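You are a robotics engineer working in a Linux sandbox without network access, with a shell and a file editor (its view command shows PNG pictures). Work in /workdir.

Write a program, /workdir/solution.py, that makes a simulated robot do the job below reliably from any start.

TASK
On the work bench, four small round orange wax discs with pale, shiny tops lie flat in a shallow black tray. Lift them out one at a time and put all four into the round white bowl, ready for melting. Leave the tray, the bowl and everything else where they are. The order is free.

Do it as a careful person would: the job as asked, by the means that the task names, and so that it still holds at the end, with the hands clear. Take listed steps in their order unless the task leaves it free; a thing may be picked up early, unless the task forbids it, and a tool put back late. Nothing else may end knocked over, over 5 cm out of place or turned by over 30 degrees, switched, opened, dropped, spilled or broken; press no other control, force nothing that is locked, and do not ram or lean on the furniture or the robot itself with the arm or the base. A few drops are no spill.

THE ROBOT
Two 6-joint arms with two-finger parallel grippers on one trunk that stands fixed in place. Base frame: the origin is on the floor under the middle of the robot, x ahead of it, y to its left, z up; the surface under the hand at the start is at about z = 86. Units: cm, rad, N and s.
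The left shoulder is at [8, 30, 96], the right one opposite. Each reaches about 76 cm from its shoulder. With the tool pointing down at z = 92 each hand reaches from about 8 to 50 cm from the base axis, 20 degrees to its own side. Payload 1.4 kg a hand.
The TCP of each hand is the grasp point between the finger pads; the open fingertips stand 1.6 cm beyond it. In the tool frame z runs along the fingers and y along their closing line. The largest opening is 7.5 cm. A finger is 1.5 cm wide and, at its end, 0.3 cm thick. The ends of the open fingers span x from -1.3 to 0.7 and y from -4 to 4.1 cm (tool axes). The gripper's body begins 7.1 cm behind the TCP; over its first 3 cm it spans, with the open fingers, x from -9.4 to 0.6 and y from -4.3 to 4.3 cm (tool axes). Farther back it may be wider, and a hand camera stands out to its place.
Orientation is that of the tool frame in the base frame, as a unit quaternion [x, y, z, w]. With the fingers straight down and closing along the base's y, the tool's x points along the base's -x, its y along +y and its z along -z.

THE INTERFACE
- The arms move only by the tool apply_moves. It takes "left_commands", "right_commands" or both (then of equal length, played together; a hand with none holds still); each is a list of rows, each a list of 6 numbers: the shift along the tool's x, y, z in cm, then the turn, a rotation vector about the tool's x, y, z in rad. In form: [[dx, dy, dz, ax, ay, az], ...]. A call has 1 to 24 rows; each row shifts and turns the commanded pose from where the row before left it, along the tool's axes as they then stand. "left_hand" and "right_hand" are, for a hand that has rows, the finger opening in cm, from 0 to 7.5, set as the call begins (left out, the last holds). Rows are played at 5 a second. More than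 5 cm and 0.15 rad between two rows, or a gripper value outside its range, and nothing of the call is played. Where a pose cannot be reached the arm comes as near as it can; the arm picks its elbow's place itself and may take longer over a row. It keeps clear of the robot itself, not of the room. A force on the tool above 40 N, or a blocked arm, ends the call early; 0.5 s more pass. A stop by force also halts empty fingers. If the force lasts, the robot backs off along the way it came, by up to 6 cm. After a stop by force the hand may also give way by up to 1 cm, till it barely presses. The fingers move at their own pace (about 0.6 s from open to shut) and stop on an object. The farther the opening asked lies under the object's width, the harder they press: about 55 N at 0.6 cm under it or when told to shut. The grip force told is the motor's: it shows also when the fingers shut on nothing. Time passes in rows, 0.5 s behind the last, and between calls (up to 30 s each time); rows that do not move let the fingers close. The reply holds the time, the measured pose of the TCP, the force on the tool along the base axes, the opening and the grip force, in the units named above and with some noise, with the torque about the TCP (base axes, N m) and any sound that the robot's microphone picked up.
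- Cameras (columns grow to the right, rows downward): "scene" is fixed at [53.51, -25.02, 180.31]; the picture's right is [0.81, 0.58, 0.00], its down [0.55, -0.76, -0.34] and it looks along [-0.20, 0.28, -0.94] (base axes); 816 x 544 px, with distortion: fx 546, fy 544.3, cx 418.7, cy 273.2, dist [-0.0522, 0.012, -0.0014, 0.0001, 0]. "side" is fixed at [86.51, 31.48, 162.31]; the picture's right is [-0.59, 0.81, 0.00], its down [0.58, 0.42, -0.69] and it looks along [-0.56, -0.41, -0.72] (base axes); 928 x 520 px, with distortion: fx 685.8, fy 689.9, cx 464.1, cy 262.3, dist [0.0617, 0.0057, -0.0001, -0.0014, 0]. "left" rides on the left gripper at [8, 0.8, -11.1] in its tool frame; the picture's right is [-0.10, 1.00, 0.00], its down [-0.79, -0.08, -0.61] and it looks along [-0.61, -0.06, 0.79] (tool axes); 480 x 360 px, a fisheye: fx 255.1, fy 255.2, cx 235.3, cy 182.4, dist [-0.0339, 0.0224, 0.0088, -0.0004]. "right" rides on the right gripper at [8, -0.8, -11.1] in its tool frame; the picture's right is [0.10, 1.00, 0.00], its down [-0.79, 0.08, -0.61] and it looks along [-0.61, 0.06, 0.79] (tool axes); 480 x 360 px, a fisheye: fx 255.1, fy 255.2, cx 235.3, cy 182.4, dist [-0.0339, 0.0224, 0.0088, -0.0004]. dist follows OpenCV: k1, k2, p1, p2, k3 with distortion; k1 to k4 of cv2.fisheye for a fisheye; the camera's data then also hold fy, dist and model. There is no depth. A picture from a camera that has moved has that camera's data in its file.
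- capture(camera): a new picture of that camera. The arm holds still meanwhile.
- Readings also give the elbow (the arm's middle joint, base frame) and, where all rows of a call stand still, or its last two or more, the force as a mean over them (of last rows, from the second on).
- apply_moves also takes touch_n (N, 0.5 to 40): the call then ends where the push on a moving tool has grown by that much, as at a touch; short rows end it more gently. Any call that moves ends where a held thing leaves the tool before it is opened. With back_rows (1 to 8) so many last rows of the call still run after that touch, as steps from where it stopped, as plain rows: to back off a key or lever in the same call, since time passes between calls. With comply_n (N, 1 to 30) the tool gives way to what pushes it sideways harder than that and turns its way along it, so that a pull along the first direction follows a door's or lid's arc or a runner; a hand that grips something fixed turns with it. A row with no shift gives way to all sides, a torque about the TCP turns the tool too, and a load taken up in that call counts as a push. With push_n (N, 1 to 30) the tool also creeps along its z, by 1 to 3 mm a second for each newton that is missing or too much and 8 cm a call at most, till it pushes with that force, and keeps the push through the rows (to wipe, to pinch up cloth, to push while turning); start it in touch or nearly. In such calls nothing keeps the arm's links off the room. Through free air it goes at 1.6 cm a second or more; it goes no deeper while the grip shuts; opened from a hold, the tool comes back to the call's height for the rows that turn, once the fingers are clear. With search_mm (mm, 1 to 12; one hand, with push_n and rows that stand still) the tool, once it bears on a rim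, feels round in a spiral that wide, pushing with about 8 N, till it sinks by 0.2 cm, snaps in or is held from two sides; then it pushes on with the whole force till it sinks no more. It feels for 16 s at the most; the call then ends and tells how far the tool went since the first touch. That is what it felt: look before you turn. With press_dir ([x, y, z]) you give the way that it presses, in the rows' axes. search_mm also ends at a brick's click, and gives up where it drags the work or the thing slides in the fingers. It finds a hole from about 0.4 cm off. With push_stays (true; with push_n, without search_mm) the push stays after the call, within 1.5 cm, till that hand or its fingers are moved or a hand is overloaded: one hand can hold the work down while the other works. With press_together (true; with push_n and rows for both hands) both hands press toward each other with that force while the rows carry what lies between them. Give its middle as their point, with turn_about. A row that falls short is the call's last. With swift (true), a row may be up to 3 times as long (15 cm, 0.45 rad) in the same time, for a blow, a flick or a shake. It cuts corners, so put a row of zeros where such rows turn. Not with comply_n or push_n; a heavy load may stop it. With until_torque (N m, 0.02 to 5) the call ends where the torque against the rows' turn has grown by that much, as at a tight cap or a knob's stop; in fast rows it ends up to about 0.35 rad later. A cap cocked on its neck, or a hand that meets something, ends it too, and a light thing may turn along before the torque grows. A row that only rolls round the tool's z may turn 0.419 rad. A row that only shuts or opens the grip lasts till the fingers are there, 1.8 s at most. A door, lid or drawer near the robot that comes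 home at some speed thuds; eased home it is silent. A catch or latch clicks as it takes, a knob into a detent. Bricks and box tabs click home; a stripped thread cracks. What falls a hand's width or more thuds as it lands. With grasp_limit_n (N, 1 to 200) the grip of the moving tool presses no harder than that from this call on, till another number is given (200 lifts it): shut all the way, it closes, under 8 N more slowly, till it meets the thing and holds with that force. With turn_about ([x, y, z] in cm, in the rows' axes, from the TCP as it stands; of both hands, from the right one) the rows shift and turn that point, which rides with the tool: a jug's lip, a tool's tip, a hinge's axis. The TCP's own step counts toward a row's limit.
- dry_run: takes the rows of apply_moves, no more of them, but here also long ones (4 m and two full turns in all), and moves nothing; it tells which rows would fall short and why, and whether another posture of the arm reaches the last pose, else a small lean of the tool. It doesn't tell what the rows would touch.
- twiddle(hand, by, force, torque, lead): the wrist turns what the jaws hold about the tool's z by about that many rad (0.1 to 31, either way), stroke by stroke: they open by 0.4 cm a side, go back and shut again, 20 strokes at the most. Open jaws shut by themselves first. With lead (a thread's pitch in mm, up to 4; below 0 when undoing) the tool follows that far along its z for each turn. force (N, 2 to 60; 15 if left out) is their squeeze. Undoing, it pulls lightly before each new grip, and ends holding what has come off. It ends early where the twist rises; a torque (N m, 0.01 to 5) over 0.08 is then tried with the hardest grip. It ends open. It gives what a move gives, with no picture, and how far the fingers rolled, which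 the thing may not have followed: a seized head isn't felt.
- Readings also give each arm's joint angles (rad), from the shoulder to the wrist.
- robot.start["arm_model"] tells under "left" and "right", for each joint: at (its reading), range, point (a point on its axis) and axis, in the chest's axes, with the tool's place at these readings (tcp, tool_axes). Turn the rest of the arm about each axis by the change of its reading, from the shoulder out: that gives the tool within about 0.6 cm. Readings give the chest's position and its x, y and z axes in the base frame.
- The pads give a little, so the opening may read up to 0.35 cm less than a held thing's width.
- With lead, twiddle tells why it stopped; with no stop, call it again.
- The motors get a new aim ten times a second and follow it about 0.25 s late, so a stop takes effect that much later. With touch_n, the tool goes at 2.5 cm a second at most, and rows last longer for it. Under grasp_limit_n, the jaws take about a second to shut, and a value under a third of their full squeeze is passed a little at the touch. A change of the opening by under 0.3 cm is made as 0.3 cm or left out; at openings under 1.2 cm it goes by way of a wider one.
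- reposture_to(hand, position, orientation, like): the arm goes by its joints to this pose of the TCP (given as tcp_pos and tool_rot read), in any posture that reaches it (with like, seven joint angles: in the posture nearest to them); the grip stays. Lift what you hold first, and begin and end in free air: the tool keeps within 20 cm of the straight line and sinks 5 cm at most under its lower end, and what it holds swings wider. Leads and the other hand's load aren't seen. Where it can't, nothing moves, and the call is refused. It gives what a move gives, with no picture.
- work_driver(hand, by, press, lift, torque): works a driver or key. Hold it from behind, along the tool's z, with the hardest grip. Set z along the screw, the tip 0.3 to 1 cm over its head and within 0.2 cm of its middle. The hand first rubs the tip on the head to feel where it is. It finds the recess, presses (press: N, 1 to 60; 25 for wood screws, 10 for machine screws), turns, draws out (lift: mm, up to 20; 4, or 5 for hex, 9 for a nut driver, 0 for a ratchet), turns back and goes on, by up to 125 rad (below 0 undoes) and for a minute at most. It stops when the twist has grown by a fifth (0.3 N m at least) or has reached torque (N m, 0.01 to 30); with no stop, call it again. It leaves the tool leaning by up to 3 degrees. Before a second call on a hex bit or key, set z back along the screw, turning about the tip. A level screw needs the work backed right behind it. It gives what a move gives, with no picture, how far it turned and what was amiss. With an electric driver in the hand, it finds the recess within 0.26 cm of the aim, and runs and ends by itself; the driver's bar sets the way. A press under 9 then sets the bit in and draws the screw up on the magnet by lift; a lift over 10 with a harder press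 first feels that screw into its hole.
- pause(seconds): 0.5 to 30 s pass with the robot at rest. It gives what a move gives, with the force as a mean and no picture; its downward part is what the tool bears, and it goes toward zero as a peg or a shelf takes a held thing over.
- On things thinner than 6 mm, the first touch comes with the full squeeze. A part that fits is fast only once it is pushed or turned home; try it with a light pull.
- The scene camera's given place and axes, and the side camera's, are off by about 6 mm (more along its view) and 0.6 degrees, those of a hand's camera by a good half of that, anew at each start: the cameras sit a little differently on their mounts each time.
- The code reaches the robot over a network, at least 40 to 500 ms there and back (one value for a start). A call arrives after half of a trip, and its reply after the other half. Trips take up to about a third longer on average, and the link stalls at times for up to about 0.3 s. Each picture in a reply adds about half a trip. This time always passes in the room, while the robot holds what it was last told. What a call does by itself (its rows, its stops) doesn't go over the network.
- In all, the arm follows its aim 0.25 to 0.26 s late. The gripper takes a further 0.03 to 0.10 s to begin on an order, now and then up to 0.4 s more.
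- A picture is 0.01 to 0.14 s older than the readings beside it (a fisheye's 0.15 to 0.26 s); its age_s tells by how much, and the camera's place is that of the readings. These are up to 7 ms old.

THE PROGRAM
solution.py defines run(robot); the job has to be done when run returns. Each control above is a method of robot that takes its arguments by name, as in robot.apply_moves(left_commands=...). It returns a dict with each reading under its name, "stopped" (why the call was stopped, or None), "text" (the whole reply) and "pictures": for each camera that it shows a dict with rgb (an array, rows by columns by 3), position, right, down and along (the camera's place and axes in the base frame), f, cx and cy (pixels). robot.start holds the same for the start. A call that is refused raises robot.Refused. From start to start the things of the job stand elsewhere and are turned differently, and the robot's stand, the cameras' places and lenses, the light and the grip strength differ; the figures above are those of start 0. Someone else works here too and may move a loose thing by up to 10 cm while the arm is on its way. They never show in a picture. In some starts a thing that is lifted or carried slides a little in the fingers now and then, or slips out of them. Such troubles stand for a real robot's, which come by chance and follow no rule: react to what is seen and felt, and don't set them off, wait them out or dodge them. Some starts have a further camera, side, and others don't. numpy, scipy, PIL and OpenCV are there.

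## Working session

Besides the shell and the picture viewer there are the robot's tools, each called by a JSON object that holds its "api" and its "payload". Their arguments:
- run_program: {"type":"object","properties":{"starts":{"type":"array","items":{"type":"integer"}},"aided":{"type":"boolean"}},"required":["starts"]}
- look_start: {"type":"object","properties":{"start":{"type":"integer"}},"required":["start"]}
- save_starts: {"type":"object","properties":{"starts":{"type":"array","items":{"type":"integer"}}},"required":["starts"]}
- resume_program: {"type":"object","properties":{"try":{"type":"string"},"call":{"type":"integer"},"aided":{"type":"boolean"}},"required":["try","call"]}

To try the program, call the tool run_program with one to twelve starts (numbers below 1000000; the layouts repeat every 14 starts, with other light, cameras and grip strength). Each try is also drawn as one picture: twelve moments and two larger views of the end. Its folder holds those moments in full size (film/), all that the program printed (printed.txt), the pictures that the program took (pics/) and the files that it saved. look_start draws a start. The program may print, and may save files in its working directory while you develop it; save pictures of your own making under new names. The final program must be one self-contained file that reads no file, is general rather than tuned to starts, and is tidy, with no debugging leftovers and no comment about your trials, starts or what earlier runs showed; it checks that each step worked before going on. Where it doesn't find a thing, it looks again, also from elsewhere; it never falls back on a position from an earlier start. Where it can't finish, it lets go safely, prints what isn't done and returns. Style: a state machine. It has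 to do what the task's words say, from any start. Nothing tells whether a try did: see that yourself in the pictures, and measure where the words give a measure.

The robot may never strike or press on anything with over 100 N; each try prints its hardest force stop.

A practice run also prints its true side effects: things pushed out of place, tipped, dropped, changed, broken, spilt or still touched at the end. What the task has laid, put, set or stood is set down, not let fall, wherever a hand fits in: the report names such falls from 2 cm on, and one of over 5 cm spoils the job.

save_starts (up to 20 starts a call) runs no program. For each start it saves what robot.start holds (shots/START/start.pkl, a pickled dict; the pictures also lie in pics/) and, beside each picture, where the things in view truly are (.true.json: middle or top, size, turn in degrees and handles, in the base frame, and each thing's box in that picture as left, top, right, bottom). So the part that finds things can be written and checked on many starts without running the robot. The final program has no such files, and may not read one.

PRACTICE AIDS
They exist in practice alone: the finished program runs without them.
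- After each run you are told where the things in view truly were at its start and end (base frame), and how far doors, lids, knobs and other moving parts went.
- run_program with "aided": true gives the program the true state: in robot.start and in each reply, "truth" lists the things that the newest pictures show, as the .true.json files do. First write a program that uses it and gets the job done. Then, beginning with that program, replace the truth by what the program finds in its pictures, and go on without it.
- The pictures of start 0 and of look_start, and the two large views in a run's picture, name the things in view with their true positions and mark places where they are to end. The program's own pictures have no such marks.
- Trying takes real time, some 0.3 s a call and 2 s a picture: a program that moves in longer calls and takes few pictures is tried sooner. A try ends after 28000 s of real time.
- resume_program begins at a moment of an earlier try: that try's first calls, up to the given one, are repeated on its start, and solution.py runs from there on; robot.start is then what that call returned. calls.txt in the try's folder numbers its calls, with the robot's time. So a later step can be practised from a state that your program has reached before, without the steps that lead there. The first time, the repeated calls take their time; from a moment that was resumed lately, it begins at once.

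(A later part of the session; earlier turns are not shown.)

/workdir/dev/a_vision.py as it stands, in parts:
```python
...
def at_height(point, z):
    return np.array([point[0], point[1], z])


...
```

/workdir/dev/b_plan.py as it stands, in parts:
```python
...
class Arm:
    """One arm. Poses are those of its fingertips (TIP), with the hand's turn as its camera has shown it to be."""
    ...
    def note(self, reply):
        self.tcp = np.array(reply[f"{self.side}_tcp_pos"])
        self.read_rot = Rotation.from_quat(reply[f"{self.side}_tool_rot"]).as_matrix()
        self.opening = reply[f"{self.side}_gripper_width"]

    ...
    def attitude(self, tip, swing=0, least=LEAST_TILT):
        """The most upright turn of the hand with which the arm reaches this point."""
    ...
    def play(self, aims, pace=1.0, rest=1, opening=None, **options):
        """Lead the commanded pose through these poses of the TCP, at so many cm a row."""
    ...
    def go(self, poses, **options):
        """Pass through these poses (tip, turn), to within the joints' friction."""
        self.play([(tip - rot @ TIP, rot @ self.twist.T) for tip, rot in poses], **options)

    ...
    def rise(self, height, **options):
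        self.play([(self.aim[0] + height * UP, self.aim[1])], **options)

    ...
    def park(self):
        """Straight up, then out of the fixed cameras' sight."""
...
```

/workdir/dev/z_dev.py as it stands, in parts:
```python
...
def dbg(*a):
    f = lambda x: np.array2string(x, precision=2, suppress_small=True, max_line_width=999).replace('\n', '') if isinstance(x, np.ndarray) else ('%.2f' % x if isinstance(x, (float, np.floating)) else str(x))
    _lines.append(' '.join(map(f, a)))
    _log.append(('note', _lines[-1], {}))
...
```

{"api": "run_program", "payload": {"starts": [0,12,15], "aided": true}}

```text
start 0: the program ran to its end; ended at 490 s after 301 calls; force stops 0; side effects: none; picture: runs/006_start0/film.png
truly, at the start (base frame, cm): wax disc middle [50.0, -22.2, 87.2], turned 90.0 degrees; washing bowl middle [47.1, 11.2, 89.1], turned -47.0 degrees; wax disc middle [50.0, -12.2, 87.2], turned 90.0 degrees; wax disc middle [56.0, -22.2, 87.2], turned 90.0 degrees; wax disc middle [56.0, -12.2, 87.2], turned 90.0 degrees; makeup tray middle [53.0, -17.2, 87.0], turned 90.0 degrees; cleaning cloth middle [50.7, 48.2, 86.3], its own corners [[60.0, 41.6, 86.3], [57.2, 57.1, 86.3], [41.7, 54.6, 86.3], [44.5, 39.1, 86.4]], 100% lying open; tablet drawer middle [57.5, -43.6, 72.8], slid to 0.0 (shut 0.0, open 33.0); comb middle [69.0, 21.8, 86.2], turned -94.0 degrees; battery drawer middle [57.5, 51.2, 72.8], slid to 0.0 (shut 0.0, open 33.0); pill crusher lever middle [72.0, -36.7, 95.6], turned to -75.0 degrees (shut -75.0, open 0.0); pill crusher middle [72.0, -40.5, 88.1], turned 0.0 degrees; saline bottle middle [73.0, -24.0, 91.4], turned -90.0 degrees; water jug middle [72.0, 40.8, 92.3], turned 90.0 degrees;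 saline bottle cap middle [73.0, -24.0, 96.3], turned -90.0 degrees; dental drawer middle [57.5, 3.5, 72.8], slid to 0.0 (shut 0.0, open 33.0)
truly, at the end (base frame, cm): wax disc middle [47.6, 13.2, 88.1], turned 103.0 degrees; washing bowl middle [47.1, 11.2, 89.1], turned -47.0 degrees; wax disc middle [49.1, 9.8, 87.2], turned 110.0 degrees; wax disc middle [50.2, 12.5, 88.2], turned 123.0 degrees; wax disc middle [45.3, 12.9, 87.2], turned -152.0 degrees; cleaning cloth middle [50.7, 48.2, 86.3], its own corners [[60.0, 41.6, 86.3], [57.2, 57.1, 86.3], [41.7, 54.6, 86.3], [44.5, 39.1, 86.4]], 100% lying open; makeup tray middle [53.0, -17.2, 87.0], turned 90.0 degrees; folded glasses middle [55.0, 66.0, 88.1], turned -100.0 degrees; tablet drawer middle [57.5, -43.6, 72.8], slid to 0.0 (shut 0.0, open 33.0); pill crusher lever middle [72.0, -36.7, 95.6], turned to -75.0 degrees (shut -75.0, open 0.0); water jug middle [72.0, 40.8, 92.3], turned 90.0 degrees; pill crusher middle [72.0, -40.5, 88.1], turned 0.0 degrees; second monday morning lid middle [46.1, -79.6, 88.1], turned to -0.0 degrees (shut 0.0, open 115.0); tablet middle [69.2, -58.7, 86.7], turned -90.0 degrees; comb middle [69.0, 21.8, 86.2], turned -94.0 degrees; tablet dish middle [71.0, -55.5, 86.6], turned -90.0 degrees
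truly, parts that move: tablet drawer slides from 0 (shut) to 330 (open) mm: 0 at the start, 0 to 0 on the way, 0 at the end; battery drawer slides from 0 (shut) to 330 (open) mm: 0 at the start, 0 to 0 on the way, 0 at the end; pill crusher lever turns from -75 (shut) to 0 (open) degrees: -75 at the start, -75 to -75 on the way, -75 at the end; dental drawer slides from 0 (shut) to 330 (open) mm: 0 at the start, 0 to 0 on the way, 0 at the end; battery tester slider slides from 0 (shut) to 14 (open) mm: -0 at the start, -0 to -0 on the way, -0 at the end; second monday morning lid turns from 0 (shut) to 115 (open) degrees: -0 at the start, -0 to -0 on the way, -0 at the end
lay_at_relay: stopped in row 5 (right hand): the held thing left the tool; the commanded pose is now the measured one
grip: no sure grip
grip: no sure grip
grip: no sure grip
lay_in_bowl: stopped in row 8 (left hand): the held thing left the tool; the commanded pose is now the measured one
grip: no sure grip
carry_to_bowl: stopped in row 5 (left hand): the held thing left the tool; the commanded pose is now the measured one
delivered 3 attempts 14

start 12: the program ran to its end; ended at 827 s after 518 calls; force stops 0; side effects: none; picture: runs/006_start12/film.png
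truly, at the start (base frame, cm): wax disc middle [55.0, -17.2, 87.2], turned 90.0 degrees; washing bowl middle [55.5, 21.0, 89.1], turned 155.0 degrees; wax disc middle [55.0, -7.2, 87.2], turned 90.0 degrees; wax disc middle [61.0, -17.2, 87.2], turned 90.0 degrees; wax disc middle [61.0, -7.2, 87.2], turned 90.0 degrees; makeup tray middle [58.0, -12.2, 87.0], turned 90.0 degrees; cleaning cloth middle [55.7, 53.2, 86.3], its own corners [[65.0, 46.6, 86.3], [62.2, 62.1, 86.3], [46.7, 59.6, 86.3], [49.5, 44.1, 86.4]], 100% lying open; tablet drawer middle [62.5, -38.6, 72.8], slid to 0.0 (shut 0.0, open 33.0); comb middle [74.0, 26.8, 86.2], turned -94.0 degrees; dental drawer middle [62.5, 8.5, 72.8], slid to 0.0 (shut 0.0, open 33.0); pill crusher middle [77.0, -35.5, 88.1], turned 0.0 degrees; battery drawer middle [62.5, 56.2, 72.8], slid to 0.0 (shut 0.0, open 33.0); pill crusher lever middle [77.0, -31.7, 95.6], turned to -75.0 degrees (shut -75.0, open 0.0); tablet middle [74.2, -47.3, 86.7], turned -90.0 degrees; saline bottle middle [78.0, -19.0, 91.4], turned -90.0 degrees; tablet middle [74.2, -50.5, 86.7], turned -90.0 degrees
truly, at the end (base frame, cm): wax disc middle [53.4, 21.6, 87.2], turned 137.0 degrees; washing bowl middle [55.5, 21.0, 89.1], turned 154.0 degrees; wax disc middle [57.9, 20.3, 87.2], turned 123.0 degrees; wax disc middle [57.9, 20.1, 88.8], turned 145.0 degrees; wax disc middle [57.8, 20.1, 90.4], turned 137.0 degrees; cleaning cloth middle [55.7, 53.2, 86.3], its own corners [[65.0, 46.6, 86.3], [62.2, 62.1, 86.3], [46.7, 59.6, 86.3], [49.5, 44.1, 86.4]], 100% lying open; second monday morning lid middle [51.1, -74.6, 88.1], turned to -0.0 degrees (shut 0.0, open 115.0); tablet drawer middle [62.5, -38.6, 72.8], slid to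 0.0 (shut 0.0, open 33.0); makeup tray middle [60.4, -12.0, 87.0], turned 83.0 degrees; folded glasses middle [60.0, 71.0, 88.1], turned -100.0 degrees; second tuesday morning lid middle [51.3, -77.4, 88.1], turned to -0.0 degrees (shut 0.0, open 115.0)
truly, parts that move: tablet drawer slides from 0 (shut) to 330 (open) mm: 0 at the start, 0 to 0 on the way, 0 at the end; dental drawer slides from 0 (shut) to 330 (open) mm: 0 at the start, 0 to 0 on the way, 0 at the end; battery drawer slides from 0 (shut) to 330 (open) mm: 0 at the start, 0 to 0 on the way, 0 at the end; pill crusher lever turns from -75 (shut) to 0 (open) degrees: -75 at the start, -75 to -75 on the way, -75 at the end; battery tester slider slides from 0 (shut) to 14 (open) mm: -0 at the start, -0 to -0 on the way, -0 at the end; second monday morning lid turns from 0 (shut) to 115 (open) degrees: -0 at the start, -0 to -0 on the way, -0 at the end; second tuesday morning lid turns from 0 (shut) to 115 (open) degrees: -0 at the start, -0 to -0 on the way, -0 at the end
grip: stopped in row 10 (right hand): the held thing left the tool; the commanded pose is now the measured one
grip: stopped in row 6 (right hand): the held thing left the tool; the commanded pose is now the measured one
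grip: no sure grip
grip: stopped in row 1 (left hand): the held thing left the tool; the commanded pose is now the measured one
lay_at_relay: stopped in row 1 (right hand): the held thing left the tool; the commanded pose is now the measured one
grip: stopped in row 1 (left hand): the held thing left the tool; the commanded pose is now the measured one
approach: the disc is not where it was
grip: stopped in row 1 (right hand): the held thing left the tool; the commanded pose is now the measured one
grip: stopped in row 1 (right hand): the held thing left the tool; the commanded pose is now the measured one
grip: stopped in row 1 (right hand): the held thing left the tool; the commanded pose is now the measured one
approach: the disc is not where it was
approach: the disc is not where it was
grip: no sure grip
grip: no sure grip
approach: the disc is not where it was
grip: stopped in row 1 (right hand): the held thing left the tool; the commanded pose is now the measured one
grip: no sure grip
grip: no sure grip
approach: the disc is not where it was
delivered 4 attempts 28

start 15: the program ran to its end; ended at 796 s after 519 calls; force stops 0; side effects: none; picture: runs/006_start15/film.png
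truly, at the start (base frame, cm): wax disc middle [50.0, -19.6, 87.2], turned 90.0 degrees; washing bowl middle [46.6, 15.7, 89.1], turned -121.0 degrees; wax disc middle [50.0, -9.6, 87.2], turned 90.0 degrees; wax disc middle [56.0, -19.6, 87.2], turned 90.0 degrees; wax disc middle [56.0, -9.6, 87.2], turned 90.0 degrees; makeup tray middle [53.0, -14.6, 87.0], turned 90.0 degrees; tablet drawer middle [57.5, -38.6, 72.8], slid to 0.0 (shut 0.0, open 33.0); cleaning cloth middle [50.7, 53.2, 86.3], its own corners [[60.0, 46.6, 86.3], [57.2, 62.1, 86.3], [41.7, 59.6, 86.3], [44.5, 44.1, 86.4]], 100% lying open; comb middle [69.0, 24.4, 86.2], turned -94.0 degrees; dental drawer middle [57.5, 8.5, 72.8], slid to 0.0 (shut 0.0, open 33.0); pill crusher middle [72.0, -35.5, 88.1], turned 0.0 degrees; pill crusher lever middle [72.0, -31.7, 95.6], turned to -75.0 degrees (shut -75.0, open 0.0); saline bottle middle [73.0, -19.0, 91.4], turned -90.0 degrees; water jug middle [72.0, 43.4, 92.3], turned 90.0 degrees; tablet middle [69.2, -50.5, 86.7], turned -90.0 degrees; battery drawer middle [57.5, 56.2, 72.8], slid to 0.0 (shut 0.0, open 33.0)
truly, at the end (base frame, cm): wax disc middle [44.5, 16.8, 87.2], turned 125.0 degrees; washing bowl middle [46.6, 15.7, 89.1], turned -121.0 degrees; wax disc middle [48.5, 14.8, 87.2], turned 150.0 degrees; wax disc middle [45.2, 16.8, 88.8], turned 129.0 degrees; wax disc middle [49.6, 14.8, 88.8], turned 110.0 degrees; cleaning cloth middle [50.7, 53.2, 86.3], its own corners [[60.0, 46.6, 86.3], [57.2, 62.1, 86.3], [41.7, 59.6, 86.3], [44.5, 44.1, 86.4]], 100% lying open; makeup tray middle [53.3, -14.8, 87.0], turned 90.0 degrees; tablet drawer middle [57.5, -38.6, 72.8], slid to 0.0 (shut 0.0, open 33.0); second monday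 morning lid middle [46.1, -74.6, 88.1], turned to -0.0 degrees (shut 0.0, open 115.0); folded glasses middle [55.0, 71.0, 88.1], turned -100.0 degrees; battery drawer middle [57.5, 56.2, 72.8], slid to 0.0 (shut 0.0, open 33.0); second tuesday morning lid middle [46.3, -77.4, 88.1], turned to -0.0 degrees (shut 0.0, open 115.0); water jug middle [72.0, 43.4, 92.3], turned 90.0 degrees; pill crusher lever middle [72.0, -31.7, 95.6], turned to -75.0 degrees (shut -75.0, open 0.0); comb middle [69.0, 24.4, 86.2], turned -94.0 degrees; pill crusher middle [72.0, -35.5, 88.1], turned 0.0 degrees
truly, parts that move: tablet drawer slides from 0 (shut) to 330 (open) mm: 0 at the start, 0 to 0 on the way, 0 at the end; dental drawer slides from 0 (shut) to 330 (open) mm: 0 at the start, 0 to 0 on the way, 0 at the end; pill crusher lever turns from -75 (shut) to 0 (open) degrees: -75 at the start, -75 to -75 on the way, -75 at the end; battery drawer slides from 0 (shut) to 330 (open) mm: 0 at the start, 0 to 0 on the way, 0 at the end; battery tester slider slides from 0 (shut) to 14 (open) mm: -0 at the start, -0 to -0 on the way, -0 at the end; second monday morning lid turns from 0 (shut) to 115 (open) degrees: -0 at the start, -0 to -0 on the way, -0 at the end; second tuesday morning lid turns from 0 (shut) to 115 (open) degrees: -0 at the start, -0 to -0 on the way, -0 at the end
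grip: stopped in row 1 (left hand): the held thing left the tool; the commanded pose is now the measured one
approach: the disc is not where it was
grip: stopped in row 1 (left hand): the held thing left the tool; the commanded pose is now the measured one
approach: the disc is not where it was
grip: no sure grip
grip: stopped in row 1 (left hand): the held thing left the tool; the commanded pose is now the measured one
grip: no sure grip
grip: no sure grip
approach: the disc is not where it was
approach: the disc is not where it was
grip: stopped in row 1 (left hand): the held thing left the tool; the commanded pose is now the measured one
grip: no sure grip
grip: no sure grip
grip: stopped in row 6 (right hand): the held thing left the tool; the commanded pose is now the measured one
delivered 4 attempts 26
```

```bash
cd /workdir/runs; grep -v -e truth -e cand -e '^bowl' -e '^tray' 006_start0/trace.txt | cut -c1-150 | sed -n 1,150p
```

```text
STATE prepare
fingers left [-0.45  0.74  0.42] 1.00
mv l 2.50 tip [39.22 29.66 94.92] lag [-0.1  -0.03 -0.69] tilt 0.57 w 7.50 0.10 
mv l 4.60 tip [29.97 39.86 97.66] lag [-0.   -0.14  0.06] tilt 14.58 w 7.50 0.00 
fingers right [ 0.31 -0.2  -0.25] 1.00
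mv r 7.00 tip [ 39.18 -30.08  95.01] lag [ 0.05 -0.04 -0.61] tilt 0.62 w 7.50 0.00 
mv r 9.10 tip [ 30.09 -40.14  97.62] lag [ 0.11 -0.14  0.02] tilt 14.69 w 7.50 0.00 
STATE survey
survey scene [45.7  11.16 92.12] out [[ 55.   -22.12  86.4 ] [ 54.88 -12.25  86.4 ] [ 48.88 -12.25  86.4 ] [ 49.   -22.12  86.4 ]] in []
STATE choose
relay 35.00 8.00 31.00 [48.79 -9.54 86.4 ]
choose left [ 48.88 -12.25  86.4 ] 35.00 0 None
STATE approach
mv l 14.80 tip [ 49.03 -12.13  95.95] lag [0.14 0.13 0.34] tilt 40.63 w 5.40 0.10 
mv l 16.90 tip [ 49.02 -12.31  91.72] lag [ 0.13 -0.04  0.82] tilt 35.94 w 5.40 0.00 
disc [ 50.22 -14.38  87.76] d [ 1.34 -2.13  1.36] axis [-2.18  2.71] q 0.98
mv l 19.20 tip [ 49.58 -13.57  87.92] lag [-0.08  0.28 -0.84] tilt 35.84 w 5.40 0.00 
disc [ 49.69 -13.67  87.79] d [-0.31  0.45  0.19] axis [-0.37  0.62] q 0.98
mv l 20.90 tip [ 49.48 -13.64  88.45] lag [-0.11  0.12 -0.87] tilt 37.89 w 5.40 0.20 
disc [ 49.7  -13.59  87.81] d [0.02 0.06 0.02] axis [0.18 0.22] q 0.98
mv l 22.60 tip [ 49.49 -13.56  88.2 ] lag [-0.15 -0.03 -0.73] tilt 38.13 w 5.40 0.10 
STATE grip
mv l 23.50 tip [ 49.48 -13.48  87.92] lag [-0.16  0.05 -0.76] tilt 38.03 w 5.40 0.10 
mv l 24.40 tip [ 49.56 -13.63  87.94] lag [-0.09 -0.09 -0.5 ] tilt 38.78 w 5.40 0.00 
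mv l 25.40 tip [ 49.48 -13.56  88.  ] lag [-0.17 -0.02 -0.85] tilt 38.50 w 5.40 0.00 
down [-0.06 -0.15  0.2 ]
mv l 29.70 tip [ 49.53 -13.57  88.13] lag [-0.12 -0.03 -0.73] tilt 38.68 w 3.61 13.00 
GRIP left tilt 38.68 rel [ 0.13  0.12 -0.32] roll -0.11 w 3.61
STATE carry_to_bowl
mv l 32.00 tip [ 49.44 -13.55  92.56] lag [-0.1   0.03  0.23] tilt 38.96 w 3.61 13.00 
mv l 36.10 tip [46.62  9.64 95.47] lag [ 0.09 -0.21 -0.58] tilt 15.65 w 3.61 13.00 
STATE lay_in_bowl
spot [ 1.86 -1.13  0.67]
mv l 39.00 tip [49.1   9.38 90.51] lag [0.05 0.   0.61] tilt 16.35 w 3.61 13.30 
mv l 40.90 tip [49.07  9.37 88.48] lag [ 0.08 -0.01  0.59] tilt 15.73 w 3.61 13.60 
mv l 41.80 tip [49.04  9.36 88.23] lag [ 0.05 -0.02  0.59] tilt 15.73 w 3.61 13.20 
mv l 42.80 tip [49.01  9.37 87.93] lag [ 0.02 -0.01  0.54] tilt 15.73 w 3.61 12.80 
mv l 43.70 tip [49.06  9.38 87.72] lag [ 0.07 -0.    0.58] tilt 15.73 w 3.61 13.70 
down [ 0.02 -0.01  0.12]
STATE withdraw
mv l 45.40 tip [49.05  9.34 87.59] lag [ 0.06 -0.04  0.45] tilt 15.71 w 4.52 0.10 
mv l 47.70 tip [49.11  9.33 95.88] lag [0.04 0.   0.28] tilt 16.56 w 4.52 0.00 
mv l 50.90 tip [30.25 40.18 97.56] lag [ 0.26  0.17 -0.04] tilt 15.11 w 4.52 0.00 
STATE survey
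survey scene [45.71 11.16 92.13] out [[ 55.   -22.12  86.4 ] [ 54.88 -12.12  86.4 ] [ 49.   -22.25  86.4 ]] in [[47.76  9.81 86.4 ]]
STATE choose
relay 41.00 19.00 26.00 [48.29 -8.98 86.4 ]
choose right [ 54.88 -12.12  86.4 ] 41.00 0 (array([48.29001532, -8.98140358, 86.4       ]), 15)
STATE approach
mv r 55.50 tip [ 54.92 -12.24  95.73] lag [ 0.03 -0.12  0.12] tilt 24.60 w 5.40 0.10 
mv r 57.60 tip [ 54.9  -12.21  91.59] lag [ 0.   -0.09  0.69] tilt 19.89 w 5.40 0.10 
disc [ 56.18 -12.13  86.35] d [ 1.31 -0.01 -0.05] axis [-0.9   1.52] q 0.96
mv r 60.10 tip [ 55.52 -12.09  87.54] lag [-0.08 -0.08 -0.11] tilt 19.43 w 5.40 0.00 
disc [ 56.05 -11.94  86.49] d [-0.03  0.01  0.15] axis [0.05 0.4 ] q 0.96
mv r 61.80 tip [ 55.58 -12.07  86.56] lag [-0.11 -0.07 -0.73] tilt 20.56 w 5.40 0.10 
disc [ 56.04 -11.91  86.53] d [-0.01  0.    0.04] axis [-0.14  0.41] q 0.96
mv r 63.30 tip [ 55.64 -12.06  86.82] lag [-0.09 -0.07 -0.69] tilt 21.04 w 5.40 0.30 
STATE grip
mv r 64.20 tip [ 55.69 -12.03  86.64] lag [-0.04 -0.04 -0.62] tilt 21.04 w 5.40 0.00 
mv r 65.10 tip [ 55.66 -12.04  86.56] lag [-0.07 -0.05 -0.45] tilt 21.16 w 5.40 0.00 
mv r 66.00 tip [ 55.66 -12.03  86.54] lag [-0.07 -0.04 -0.22] tilt 21.27 w 5.40 0.00 
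mv r 67.00 tip [ 55.66 -12.03  86.56] lag [-0.07 -0.04 -0.75] tilt 21.27 w 5.40 0.10 
down [0.05 0.02 0.03]
mv r 71.30 tip [ 55.66 -11.99  86.6 ] lag [-0.07 -0.   -0.71] tilt 21.26 w 3.67 14.50 
GRIP right tilt 21.26 rel [ 0.38 -0.04 -0.07] roll -0.21 w 3.67
STATE lay_at_relay
mv r 73.00 tip [ 55.57 -11.98  91.11] lag [-0.1   0.    0.31] tilt 21.52 w 3.67 14.80 
mv r 75.70 tip [50.44 -9.84 90.23] lag [ 1.29 -0.82 -0.5 ] tilt 17.05 w 0.44 0.00 stopped in row 5 (right hand): the held thing left the tool; the com
STATE withdraw
mv r 77.60 tip [50.46 -9.88 90.21] lag [ 0.02 -0.05 -0.02] tilt 17.06 w 4.45 0.00 
mv r 79.60 tip [50.44 -9.93 95.94] lag [-0.02 -0.06  0.34] tilt 17.40 w 4.45 0.20 
mv r 82.70 tip [ 30.34 -40.24  97.41] lag [ 0.35 -0.24 -0.19] tilt 15.28 w 4.45 0.20 
STATE survey
survey scene [45.7  11.16 92.13] out [[ 55.   -22.12  86.4 ] [ 52.25 -10.88  86.4 ] [ 49.   -22.25  86.4 ]] in [[47.75  9.81 86.4 ]]
STATE choose
relay 35.00 14.00 26.00 [48.48 -8.86 86.4 ]
choose right [ 52.25 -10.88  86.4 ] 35.00 0 (array([48.47745585, -8.8562803 , 86.4       ]), 15)
STATE approach
mv r 87.00 tip [ 52.23 -10.91  95.83] lag [-0.04 -0.04  0.23] tilt 20.50 w 5.36 0.10 
mv r 89.10 tip [ 52.23 -10.88  91.44] lag [-0.04 -0.01  0.54] tilt 14.69 w 5.36 0.10 
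disc [ 53.49 -10.75  86.42] d [1.24 0.13 0.02] axis [-0.05  0.31] q 0.92
mv r 91.60 tip [ 52.9  -10.72  87.7 ] lag [-0.12  0.18 -0.19] tilt 15.69 w 5.36 0.10 
disc [ 53.5  -10.82  86.48] d [ 0.02 -0.11  0.06] axis [ 0.62 -0.38] q 0.96
mv r 93.30 tip [ 53.06 -11.07  86.77] lag [-0.13  0.15 -0.61] tilt 16.62 w 5.36 0.00 
disc [ 53.49 -10.87  86.57] d [-0.04 -0.03  0.09] axis [ 0.3  -0.12] q 0.95
mv r 94.80 tip [ 53.06 -11.03  86.76] lag [-0.11  0.18 -0.66] tilt 16.86 w 5.36 0.10 
STATE grip
mv r 95.70 tip [ 53.09 -11.09  86.58] lag [-0.08  0.11 -0.59] tilt 17.11 w 5.36 0.10 
mv r 96.60 tip [ 53.16 -11.03  86.54] lag [-0.02  0.17 -0.38] tilt 17.43 w 5.36 0.10 
mv r 97.50 tip [ 53.15 -11.07  86.55] lag [-0.03  0.13 -0.73] tilt 17.43 w 5.36 0.20 
down [ 0.1  -0.01 -0.02]
mv r 102.30 tip [ 53.16 -10.99  87.19] lag [-0.04  0.2  -0.09] tilt 18.09 w 3.48 13.50 
GRIP right tilt 18.09 rel [ 0.36 -0.03 -0.62] roll 0.37 w 3.48
STATE withdraw
mv r 104.10 tip [ 53.15 -11.    87.19] lag [-0.05  0.19 -0.09] tilt 18.09 w 4.49 0.10 
mv r 106.40 tip [ 53.15 -10.88  95.07] lag [ 0.01  0.12 -0.53] tilt 21.61 w 4.49 0.20 
mv r 109.50 tip [ 30.39 -40.12  97.5 ] lag [ 0.4  -0.12 -0.1 ] tilt 15.30 w 4.49 0.20 
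STATE survey
survey scene [45.71 11.16 92.13] out [[ 55.   -22.12  86.4 ] [ 52.38 -10.75  86.4 ] [ 49.   -22.12  86.4 ]] in [[47.96  9.81 86.4 ]]
STATE choose
relay 35.00 15.00 26.00 [48.54 -8.79 86.4 ]
choose right [ 52.38 -10.75  86.4 ] 35.00 0 (array([48.5403171 , -8.79412823, 86.4       ]), 30)
STATE approach
mv r 113.70 tip [ 52.46 -11.05  96.02] lag [ 0.08 -0.3   0.42] tilt 21.45 w 5.38 0.10 
mv r 115.80 tip [ 52.5  -10.9   91.31] lag [ 0.1  -0.16  0.41] tilt 15.67 w 5.38 0.10 
disc [ 53.62 -10.51  86.46] d [1.25 0.24 0.06] axis [-0.6   0.42] q 0.98
mv r 118.30 tip [ 52.93 -10.62  87.45] lag [-0.02 -0.12 -0.6 ] tilt 16.38 w 5.38 0.00 
disc [ 53.51 -10.5   86.59] d [-0.04 -0.03  0.14] axis [ 0.66 -0.21] q 0.95
mv r 120.00 tip [ 53.01 -10.64  87.26] lag [-0.11 -0.07 -0.63] tilt 17.98 w 5.38 0.00 
disc [ 53.54 -10.53  86.61] d [-0.   -0.02  0.01] axis [ 0.15 -0.09] q 0.95
mv r 121.70 tip [ 53.19 -10.66  87.11] lag [-0.02 -0.01 -0.38] tilt 18.44 w 5.38 0.00 
STATE grip
mv r 122.60 tip [ 53.2  -10.64  86.86] lag [-0.02  0.01 -0.38] tilt 18.59 w 5.38 0.00 
mv r 123.50 tip [ 53.28 -10.69  86.76] lag [ 0.06 -0.05 -0.23] tilt 18.70 w 5.38 0.00 
mv r 124.40 tip [ 53.27 -10.64  86.54] lag [ 0.05 -0.   -0.2 ] tilt 18.70 w 5.38 0.10 
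mv r 125.30 tip [ 53.28 -10.68  86.56] lag [ 0.06 -0.04  0.07] tilt 18.81 w 5.38 0.20 
mv r 126.30 tip [ 53.21 -10.61  86.53] lag [-0.01  0.03 -0.38] tilt 18.70 w 5.38 0.10 
down [ 0.11  0.1  -0.08]
mv r 130.60 tip [ 53.21 -10.61  86.55] lag [-0.01  0.03 -0.36] tilt 18.73 w 3.69 15.50 
GRIP right tilt 18.73 rel [ 0.34 -0.05  0.06] roll 0.02 w 3.69
STATE lay_at_relay
mv r 132.40 tip [ 53.3  -10.68  91.09] lag [ 0.07 -0.07  0.34] tilt 19.29 w 3.69 15.60 
mv r 134.70 tip [49.77 -8.98 90.14] lag [ 0.26 -0.11 -0.67] tilt 14.44 w 3.69 15.30 
mv r 136.50 tip [49.59 -9.1  87.6 ] lag [ 0.09 -0.22 -0.51] tilt 14.14 w 3.69 15.70 
mv r 137.80 tip [49.5  -8.88 87.12] lag [ 0.08 -0.22 -0.49] tilt 14.13 w 3.69 15.80 
mv r 138.70 tip [49.44 -8.91 86.86] lag [ 0.02 -0.25 -0.5 ] tilt 14.13 w 3.69 15.40 
mv r 139.60 tip [49.47 -8.88 86.69] lag [ 0.04 -0.22 -0.42] tilt 14.23 w 3.69 15.50 
mv r 140.50 tip [49.49 -8.88 86.68] lag [ 0.05 -0.24 -0.18] tilt 14.85 w 3.69 15.70 
mv r 141.40 tip [49.37 -8.92 86.75] lag [-0.06 -0.27 -0.58] tilt 14.54 w 3.69 15.20 
down [-0.15 -0.05  0.14]
STATE withdraw
mv r 143.20 tip [49.38 -8.93 86.76] lag [-0.05 -0.28 -0.57] tilt 14.49 w 4.49 0.10 
mv r 145.90 tip [49.4  -8.91 95.16] lag [ 0.03  0.02 -0.44] tilt 17.39 w 4.49 0.00 
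mv r 149.00 tip [ 30.45 -40.11  97.6 ] lag [ 0.45 -0.11 -0.  ] tilt 15.41 w 4.49 0.10 
STATE survey
survey scene [45.7  11.16 92.13] out [[ 55.   -22.12  86.4 ] [ 48.38  -8.88  86.4 ] [ 49.   -22.25  86.4 ]] in [[47.75  9.81 86.4 ]]
STATE choose
choose left [48.38 -8.88 86.4 ] 26.00 0 None
STATE approach
mv l 154.10 tip [48.75 -8.36 95.47] lag [ 0.37  0.52 -0.13] tilt 31.17 w 5.42 0.10 
mv l 156.20 tip [48.68 -8.63 91.13] lag [0.29 0.26 0.23] tilt 26.46 w 5.42 0.10 
disc [ 49.56 -10.57  87.32] d [ 1.19 -1.7   0.92] axis [-0.4  -0.57] q 0.98
mv l 158.60 tip [ 49.04 -10.13  87.94] lag [ 0.11  0.49 -1.15] tilt 28.77 w 5.42 0.00 
disc [ 49.35 -10.28  87.5 ] d [-0.18  0.34  0.17] axis [-0.14  0.37] q 0.98
mv l 160.20 tip [ 49.18 -10.22  88.3 ] lag [ 0.17  0.32 -1.05] tilt 31.63 w 5.42 0.10 
disc [ 49.27 -10.2   87.6 ] d [-0.07  0.07  0.1 ] axis [0.36 0.  ] q 0.98
mv l 161.90 tip [ 49.15 -10.14  88.09] lag [ 0.26  0.17 -0.81] tilt 31.61 w 5.42 0.10 
STATE grip
mv l 162.80 tip [ 49.04 -10.04  87.69] lag [ 0.15  0.26 -0.96] tilt 31.22 w 5.42 0.00 
mv l 163.90 tip [ 49.02 -10.02  87.64] lag [ 0.13  0.28 -0.76] tilt 31.36 w 5.42 0.10 
```

```bash
cd /workdir/runs; for r in 006_start0 006_start12 006_start15; do echo $r; grep -e GRIP -e 'held thing' -e fingers $r/trace.txt | cut -c1-120; done
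```

```text
006_start0
fingers left [-0.45  0.74  0.42] 1.00
fingers right [ 0.31 -0.2  -0.25] 1.00
GRIP left tilt 38.68 rel [ 0.13  0.12 -0.32] roll -0.11 w 3.61
GRIP right tilt 21.26 rel [ 0.38 -0.04 -0.07] roll -0.21 w 3.67
mv r 75.70 tip [50.44 -9.84 90.23] lag [ 1.29 -0.82 -0.5 ] tilt 17.05 w 0.44 0.00 stopped in row 5 (right hand): the hel
GRIP right tilt 18.09 rel [ 0.36 -0.03 -0.62] roll 0.37 w 3.48
GRIP right tilt 18.73 rel [ 0.34 -0.05  0.06] roll 0.02 w 3.69
GRIP left tilt 32.58 rel [-0.07  0.1  -1.15] roll 0.19 w 0.00
GRIP right tilt 14.80 rel [ 0.38  0.05 -1.14] roll -0.22 w 2.70
GRIP right tilt 14.62 rel [ 0.48  0.02 -0.05] roll -0.02 w 3.67
GRIP left tilt 32.14 rel [ 0.35  0.11 -0.25] roll 0.14 w 3.65
mv l 271.80 tip [44.18 11.87 89.09] lag [-0.02  0.17 -0.67] tilt 13.89 w 1.94 0.20 stopped in row 8 (left hand): the hel
GRIP right tilt 8.98 rel [ 0.56 -0.13 -1.01] roll 0.11 w 2.79
GRIP right tilt 8.37 rel [ 0.56 -0.03 -0.14] roll 0.17 w 3.64
GRIP left tilt 32.23 rel [ 0.3  -0.04 -0.27] roll 0.31 w 3.67
mv l 362.60 tip [ 49.48 -10.5   91.87] lag [-0.03  0.01 -0.2 ] tilt 32.71 w 2.52 0.10 stopped in row 5 (left hand): the 
GRIP left tilt 33.00 rel [ 0.51  0.05 -0.2 ] roll 0.12 w 3.64
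GRIP right tilt 15.71 rel [ 0.37 -0.05 -0.06] roll -0.01 w 3.65
GRIP left tilt 31.40 rel [ 0.29 -0.01 -0.15] roll 0.43 w 3.68
006_start12
fingers left [0.19 0.25 0.08] 1.00
fingers right [ 0.18 -0.19  0.05] 1.00
mv r 28.70 tip [55.28 -7.82 87.59] lag [0.16 0.24 0.44] tilt 27.01 w 1.32 0.00 stopped in row 10 (right hand): the held 
mv r 55.80 tip [57.17 -7.72 87.19] lag [-0.01 -0.08 -0.15] tilt 31.25 w 0.00 4.20 stopped in row 6 (right hand): the hel
GRIP right tilt 36.03 rel [0.22 0.16 0.01] roll -0.15 w 3.66
GRIP left tilt 13.09 rel [ 0.32  0.03 -0.9 ] roll 0.14 w 2.97
GRIP left tilt 12.16 rel [ 0.5   0.13 -0.18] roll 0.32 w 3.57
GRIP right tilt 21.38 rel [ 0.29 -0.01  0.03] roll 0.05 w 3.66
mv l 221.90 tip [53.17 -5.97 88.58] lag [-0.14 -0.13 -0.2 ] tilt 31.91 w 0.90 0.10 stopped in row 1 (left hand): the hel
GRIP right tilt 31.78 rel [ 0.14  0.04 -0.26] roll 0.23 w 3.51
mv r 260.40 tip [54.78 -5.51 87.87] lag [ 0.57 -0.32  0.17] tilt 29.02 w 0.00 14.20 stopped in row 1 (right hand): the h
mv l 287.00 tip [55.53 -5.95 89.25] lag [0.13 0.3  0.  ] tilt 36.74 w 0.00 39.10 stopped in row 1 (left hand): the held 
GRIP right tilt 32.15 rel [ 0.4  -0.   -0.09] roll 0.13 w 3.66
GRIP left tilt 32.82 rel [ 0.28  0.05 -0.35] roll -0.10 w 3.69
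mv r 404.10 tip [63.08 -8.38 87.63] lag [ 0.16 -0.09 -0.06] tilt 40.12 w 0.00 22.50 stopped in row 1 (right hand): the h
mv r 432.80 tip [64.68 -8.32 87.89] lag [-0.07 -0.03  0.7 ] tilt 48.75 w 0.00 6.90 stopped in row 1 (right hand): the he
mv r 457.40 tip [65.65 -9.03 86.83] lag [-0.53  0.18 -6.65] tilt 52.23 w 0.42 0.00 stopped in row 1 (right hand): the he
GRIP right tilt 63.13 rel [-0.77  0.41 -1.95] roll -0.60 w 0.06
GRIP right tilt 45.99 rel [ 0.18  0.21 -1.78] roll -0.58 w 0.00
mv r 592.20 tip [65.21 -9.13 86.58] lag [ 0.2  -0.11 -0.1 ] tilt 46.17 w 1.35 0.00 stopped in row 1 (right hand): the he
GRIP right tilt 33.49 rel [ 0.24 -0.02  0.04] roll 0.21 w 3.66
GRIP left tilt 14.69 rel [ 0.37  0.13 -0.93] roll 0.04 w 2.94
GRIP left tilt 15.09 rel [ 0.36  0.16 -0.82] roll -0.29 w 3.00
GRIP left tilt 14.91 rel [0.35 0.11 0.07] roll -0.11 w 3.69
GRIP right tilt 48.71 rel [ 0.7   0.19 -0.37] roll -0.56 w 3.66
GRIP left tilt 12.90 rel [0.47 0.14 0.1 ] roll 0.33 w 3.69
006_start15
fingers left [ 1.22  0.25 -0.75] 1.00
fingers right [-0.    0.02 -0.06] 1.00
GRIP right tilt 12.66 rel [0.4  0.04 0.15] roll 0.09 w 3.67
mv l 67.70 tip [49.02 -6.78 88.16] lag [-0.13  0.09  0.21] tilt 30.40 w 0.00 14.40 stopped in row 1 (left hand): the hel
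GRIP right tilt 12.13 rel [ 0.42 -0.22  0.11] roll 0.39 w 3.67
mv l 145.10 tip [49.16 -7.83 87.62] lag [-0.29  0.3  -2.93] tilt 31.39 w 2.16 0.10 stopped in row 1 (left hand): the hel
GRIP right tilt 16.89 rel [ 0.53  0.   -0.54] roll 0.19 w 3.65
GRIP left tilt 30.31 rel [ 0.32  0.08 -0.19] roll 0.31 w 3.67
GRIP right tilt 24.63 rel [0.23 0.03 0.01] roll 0.07 w 3.67
GRIP left tilt 30.77 rel [ 0.46  0.11 -0.73] roll 0.06 w 0.00
GRIP right tilt 15.85 rel [0.54 0.16 0.04] roll -0.02 w 3.67
mv l 363.70 tip [49.26 -7.76 88.15] lag [ 0.03 -0.13  0.27] tilt 32.07 w 0.00 0.10 stopped in row 1 (left hand): the hel
GRIP right tilt 17.99 rel [ 0.37  0.16 -0.54] roll -0.13 w 3.02
GRIP right tilt 18.91 rel [ 0.37 -0.02 -0.63] roll 0.18 w 3.02
GRIP right tilt 17.48 rel [0.42 0.3  0.08] roll 0.41 w 3.70
mv l 509.80 tip [49.6  -7.8  88.52] lag [ 0.08 -0.09  0.54] tilt 31.57 w 0.78 0.10 stopped in row 1 (left hand): the hel
GRIP left tilt 30.81 rel [ 0.39  0.13 -0.86] roll -0.16 w 0.03
GRIP right tilt 17.53 rel [ 0.2  -0.11 -0.84] roll -0.09 w 2.75
mv r 591.90 tip [51.39 -8.16 87.55] lag [ 1.28 -0.77  0.35] tilt 18.29 w 1.54 0.10 stopped in row 6 (right hand): the he
GRIP right tilt 11.06 rel [ 0.68  0.09 -0.06] roll 0.41 w 3.67
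GRIP left tilt 31.64 rel [ 0.44  0.   -0.11] roll 0.19 w 3.67
GRIP left tilt 42.16 rel [-0.15 -0.08 -0.31] roll 0.69 w 3.59
GRIP right tilt 18.81 rel [ 0.41  0.09 -0.33] roll 0.35 w 3.51
GRIP left tilt 31.89 rel [ 0.17  0.2  -0.26] roll -0.18 w 3.62
```

```bash
cd /workdir/dev; cat > x_lag.py <<'E'


def run(robot):
    for side in ('right', 'left'):
        arm = Arm(robot, side)
        sg = 1 if side == 'left' else -1
        p = np.array([54., 10 * sg * -1 if side == 'right' else 0., 104.])
        p = np.array([52., -15., 104.]) if side == 'right' else np.array([50., 3., 104.])
        rot = arm.attitude(p)
        def top():
            arm.go([(at_height(arm.tip, 104), arm.rot)], pace=2, rest=0)
            arm.go([(p, rot)], pace=3, rest=0)
        def pause(s):
            arm.note(robot.pause(seconds=s)); dbg('pause', s, 'lag', arm.tcp - arm.aim[0])
        dbg('== A no rest'); top(); arm.rise(-4, rest=0)
        for k in range(3): arm.rise(-1, rest=0)
        for k in range(3): arm.rise(-.25, rest=0)
        dbg('== B pauses'); top(); arm.rise(-4, rest=0); pause(0.5); pause(1); pause(3)
        for k in range(3): arm.rise(-1, rest=0)
        dbg('== C zero rows'); top(); arm.rise(-4, rest=0)
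        for n in (1, 1, 2, 4, 12, 12): arm.play([], rest=n)
        for k in range(3): arm.rise(-.5, rest=0)
        dbg('== D rest 2'); top(); arm.rise(-4, rest=2)
        for k in range(3): arm.rise(-1, rest=2)
        dbg('== E capture'); top(); arm.rise(-4, rest=0)
        for k in range(3): robot.capture(camera=side); arm.rise(-1, rest=0)
        dbg('== F rest 12'); top(); arm.rise(-4, rest=12)
        for k in range(3): arm.rise(-1, rest=12)
        for k in range(3): arm.rise(-.25, rest=12)
        arm.park()
E
cat a_vision.py b_plan.py x_lag.py z_dev.py > ../solution.py; sed -n 1,22p ../runs/004_start0/printed.txt | cut -c1-120; sed -n 1,12p ../runs/006_start0/calls.txt | cut -c1-200
```

```text
left t 1.6 cmd [39.93 29.71 96.57] err [-0.11  0.02 -0.53] rot [-0.1  0.8 -0. ] F [1.9, -0.5, -1.5] w 7.5 0.1  
left t 3.6 cmd [30. 40. 99.] err [-0.05 -0.13  0.02] rot [-0.   0.6 -0.3] F [3.8, 0.9, 2.9] w 7.5 0.0  
right t 5.1 cmd [ 39.75 -30.05  96.55] err [-0.09 -0.08 -0.79] rot [-0.  1.  0.] F [-1.9, -0.8, -3.0] w 7.5 0.0  
right t 7.0 cmd [ 30. -40.  99.] err [ 0.13 -0.16  0.02] rot [-0.1  0.6 -0.5] F [4.0, 0.1, 2.1] w 7.5 0.0  
STATE [47.1 11.2 89.1] [ 53.  -17.2  87. ] [array([ 50. , -22.2,  87.2]), array([ 50. , -12.2,  87.2]), array([ 56. , -2
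right t 10.9 cmd [ 49.78 -12.29  95.  ] err [ 0.06 -0.24  0.23] rot [ 0.2 -0.1 -0.5] F [-10.7, -4.9, -3.8] w 6.01 0.0  
right t 12.9 cmd [ 49.78 -12.29  90.11] err [ 0.05 -0.13  0.53] rot [ 0.2 -0.1 -0.3] F [-7.9, -3.8, -2.5] w 6.01 0.0  
right t 14.8 cmd [ 49.73 -12.16  88.18] err [ 0.14 -0.08  0.79] rot [ 0.2 -0.5 -0.2] F [0.5, -0.2, 1.8] w 6.01 0.2  
right t 15.7 cmd [ 49.73 -12.16  87.88] err [ 0.14 -0.06  0.87] rot [ 0.4 -0.6 -0.2] F [0.3, -0.9, 1.2] w 6.01 0.1  
right t 16.6 cmd [ 49.73 -12.16  87.58] err [ 0.17 -0.08  0.91] rot [ 0.4 -0.6 -0.2] F [-1.1, -1.6, 2.0] w 6.01 0.2  
right t 17.5 cmd [ 49.73 -12.16  87.28] err [ 0.2  -0.05  0.94] rot [ 0.4 -0.6 -0.2] F [3.9, 1.0, 3.8] w 6.01 0.0  
right t 18.4 cmd [ 49.73 -12.16  86.98] err [ 0.2  -0.05  1.21] rot [ 0.2 -0.6 -0.1] F [6.1, 1.5, 6.2] w 5.99 0.0  
touch dz [0.15 0.08 0.08]
right t 23.7 cmd [ 49.73 -12.16  86.98] err [ 0.34 -0.28  1.17] rot [-0.1 -1.5 -0.3] F [0.9, 0.1, 2.5] w 3.67 15.0  
right t 25.4 cmd [ 49.73 -12.16  91.48] err [ 0.04 -0.26  0.25] rot [-0.2 -0.3 -0.1] F [-7.4, -3.0, -2.4] w 3.68 15.5  
right t 27.0 cmd [49.29 -8.6  92.  ] err [-0.01 -0.18  0.43] rot [-0.1 -0.3 -0.1] F [2.0, 1.1, 0.6] w 3.68 15.7  
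right t 28.8 cmd [49.29 -8.6  88.2 ] err [ 0.13 -0.05  0.59] rot [ 0.1 -0.5 -0.1] F [1.0, -1.0, 2.2] w 3.68 15.0  
right t 29.7 cmd [49.29 -8.6  87.9 ] err [ 0.11 -0.07  0.57] rot [ 0.1 -0.4 -0.1] F [4.3, 2.8, 2.5] w 3.68 15.2  
right t 30.6 cmd [49.29 -8.6  87.6 ] err [ 0.17 -0.03  0.64] rot [ 0.1 -0.5 -0.1] F [7.9, 3.3, 2.7] w 3.68 15.9  
right t 31.6 cmd [49.29 -8.6  87.3 ] err [ 0.17 -0.02  0.9 ] rot [ 0.1 -0.5 -0.1] F [6.2, 2.5, 5.3] w 3.67 14.7  
right t 32.5 cmd [49.29 -8.6  87.  ] err [ 0.18 -0.01  1.21] rot [ 0.2 -0.6 -0.1] F [8.7, 4.6, 5.4] w 3.67 14.9  
right t 35.0 cmd [49.29 -8.6  87.  ] err [ 0.17 -0.03  1.25] rot [ 0.2 -0.6 -0.3] F [-1.1, 0.1, 0.1] w 4.98 0.0  
1 2.5 s apply_moves
2 4.6 s apply_moves
3 7.0 s apply_moves
4 9.1 s apply_moves
5 9.3 s capture
6 14.8 s apply_moves
7 16.9 s apply_moves
8 17.1 s capture
9 19.2 s apply_moves
10 19.4 s capture
11 20.9 s apply_moves
12 21.1 s capture
```

{"api": "run_program", "payload": {"starts": [0], "aided": true}}

```text
start 0: the program ran to its end; ended at 179 s after 112 calls; force stops 0; side effects: warm bowl was pushed out of place; picture: runs/007_start0/film.png
truly, at the start (base frame, cm): wax disc middle [50.0, -22.2, 87.2], turned 90.0 degrees; washing bowl middle [47.1, 11.2, 89.1], turned -47.0 degrees; wax disc middle [50.0, -12.2, 87.2], turned 90.0 degrees; wax disc middle [56.0, -22.2, 87.2], turned 90.0 degrees; wax disc middle [56.0, -12.2, 87.2], turned 90.0 degrees; makeup tray middle [53.0, -17.2, 87.0], turned 90.0 degrees; cleaning cloth middle [50.7, 48.2, 86.3], its own corners [[60.0, 41.6, 86.3], [57.2, 57.1, 86.3], [41.7, 54.6, 86.3], [44.5, 39.1, 86.4]], 100% lying open; tablet drawer middle [57.5, -43.6, 72.8], slid to 0.0 (shut 0.0, open 33.0); comb middle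 [69.0, 21.8, 86.2], turned -94.0 degrees; battery drawer middle [57.5, 51.2, 72.8], slid to 0.0 (shut 0.0, open 33.0); pill crusher lever middle [72.0, -36.7, 95.6], turned to -75.0 degrees (shut -75.0, open 0.0); pill crusher middle [72.0, -40.5, 88.1], turned 0.0 degrees; saline bottle middle [73.0, -24.0, 91.4], turned -90.0 degrees; water jug middle [72.0, 40.8, 92.3], turned 90.0 degrees; saline bottle cap middle [73.0, -24.0, 96.3], turned -90.0 degrees; dental drawer middle [57.5, 3.5, 72.8], slid to 0.0 (shut 0.0, open 33.0)
truly, at the end (base frame, cm): wax disc middle [50.0, -22.2, 87.2], turned 90.0 degrees; washing bowl middle [41.0, 33.6, 89.1], turned -78.0 degrees; wax disc middle [50.0, -12.2, 87.2], turned 90.0 degrees; wax disc middle [56.0, -22.2, 87.2], turned 90.0 degrees; wax disc middle [56.0, -12.2, 87.2], turned 90.0 degrees; cleaning cloth middle [50.7, 48.2, 86.3], its own corners [[60.0, 41.6, 86.3], [57.2, 57.1, 86.3], [41.7, 54.6, 86.3], [44.5, 39.1, 86.4]], 100% lying open; makeup tray middle [53.0, -17.2, 87.0], turned 90.0 degrees; tablet drawer middle [57.5, -43.6, 72.8], slid to 0.0 (shut 0.0, open 33.0); folded glasses middle [55.0, 66.0, 88.1], turned -100.0 degrees; water jug middle [72.0, 40.8, 92.3], turned 90.0 degrees; pill crusher lever middle [72.0, -36.7, 95.6], turned to -75.0 degrees (shut -75.0, open 0.0); pill crusher middle [72.0, -40.5, 88.1], turned 0.0 degrees; second monday morning lid middle [46.1, -79.6, 88.1], turned to -0.0 degrees (shut 0.0, open 115.0); comb middle [69.0, 21.8, 86.2], turned -94.0 degrees; tablet middle [69.2, -58.7, 86.7], turned -90.0 degrees; tablet dish middle [71.0, -55.5, 86.6], turned -90.0 degrees
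truly, parts that move: tablet drawer slides from 0 (shut) to 330 (open) mm: 0 at the start, 0 to 0 on the way, 0 at the end; battery drawer slides from 0 (shut) to 330 (open) mm: 0 at the start, 0 to 0 on the way, 0 at the end; pill crusher lever turns from -75 (shut) to 0 (open) degrees: -75 at the start, -75 to -75 on the way, -75 at the end; dental drawer slides from 0 (shut) to 330 (open) mm: 0 at the start, 0 to 0 on the way, 0 at the end; battery tester slider slides from 0 (shut) to 14 (open) mm: -0 at the start, -0 to -0 on the way, -0 at the end; second monday morning lid turns from 0 (shut) to 115 (open) degrees: -0 at the start, -0 to -0 on the way, -0 at the end
```

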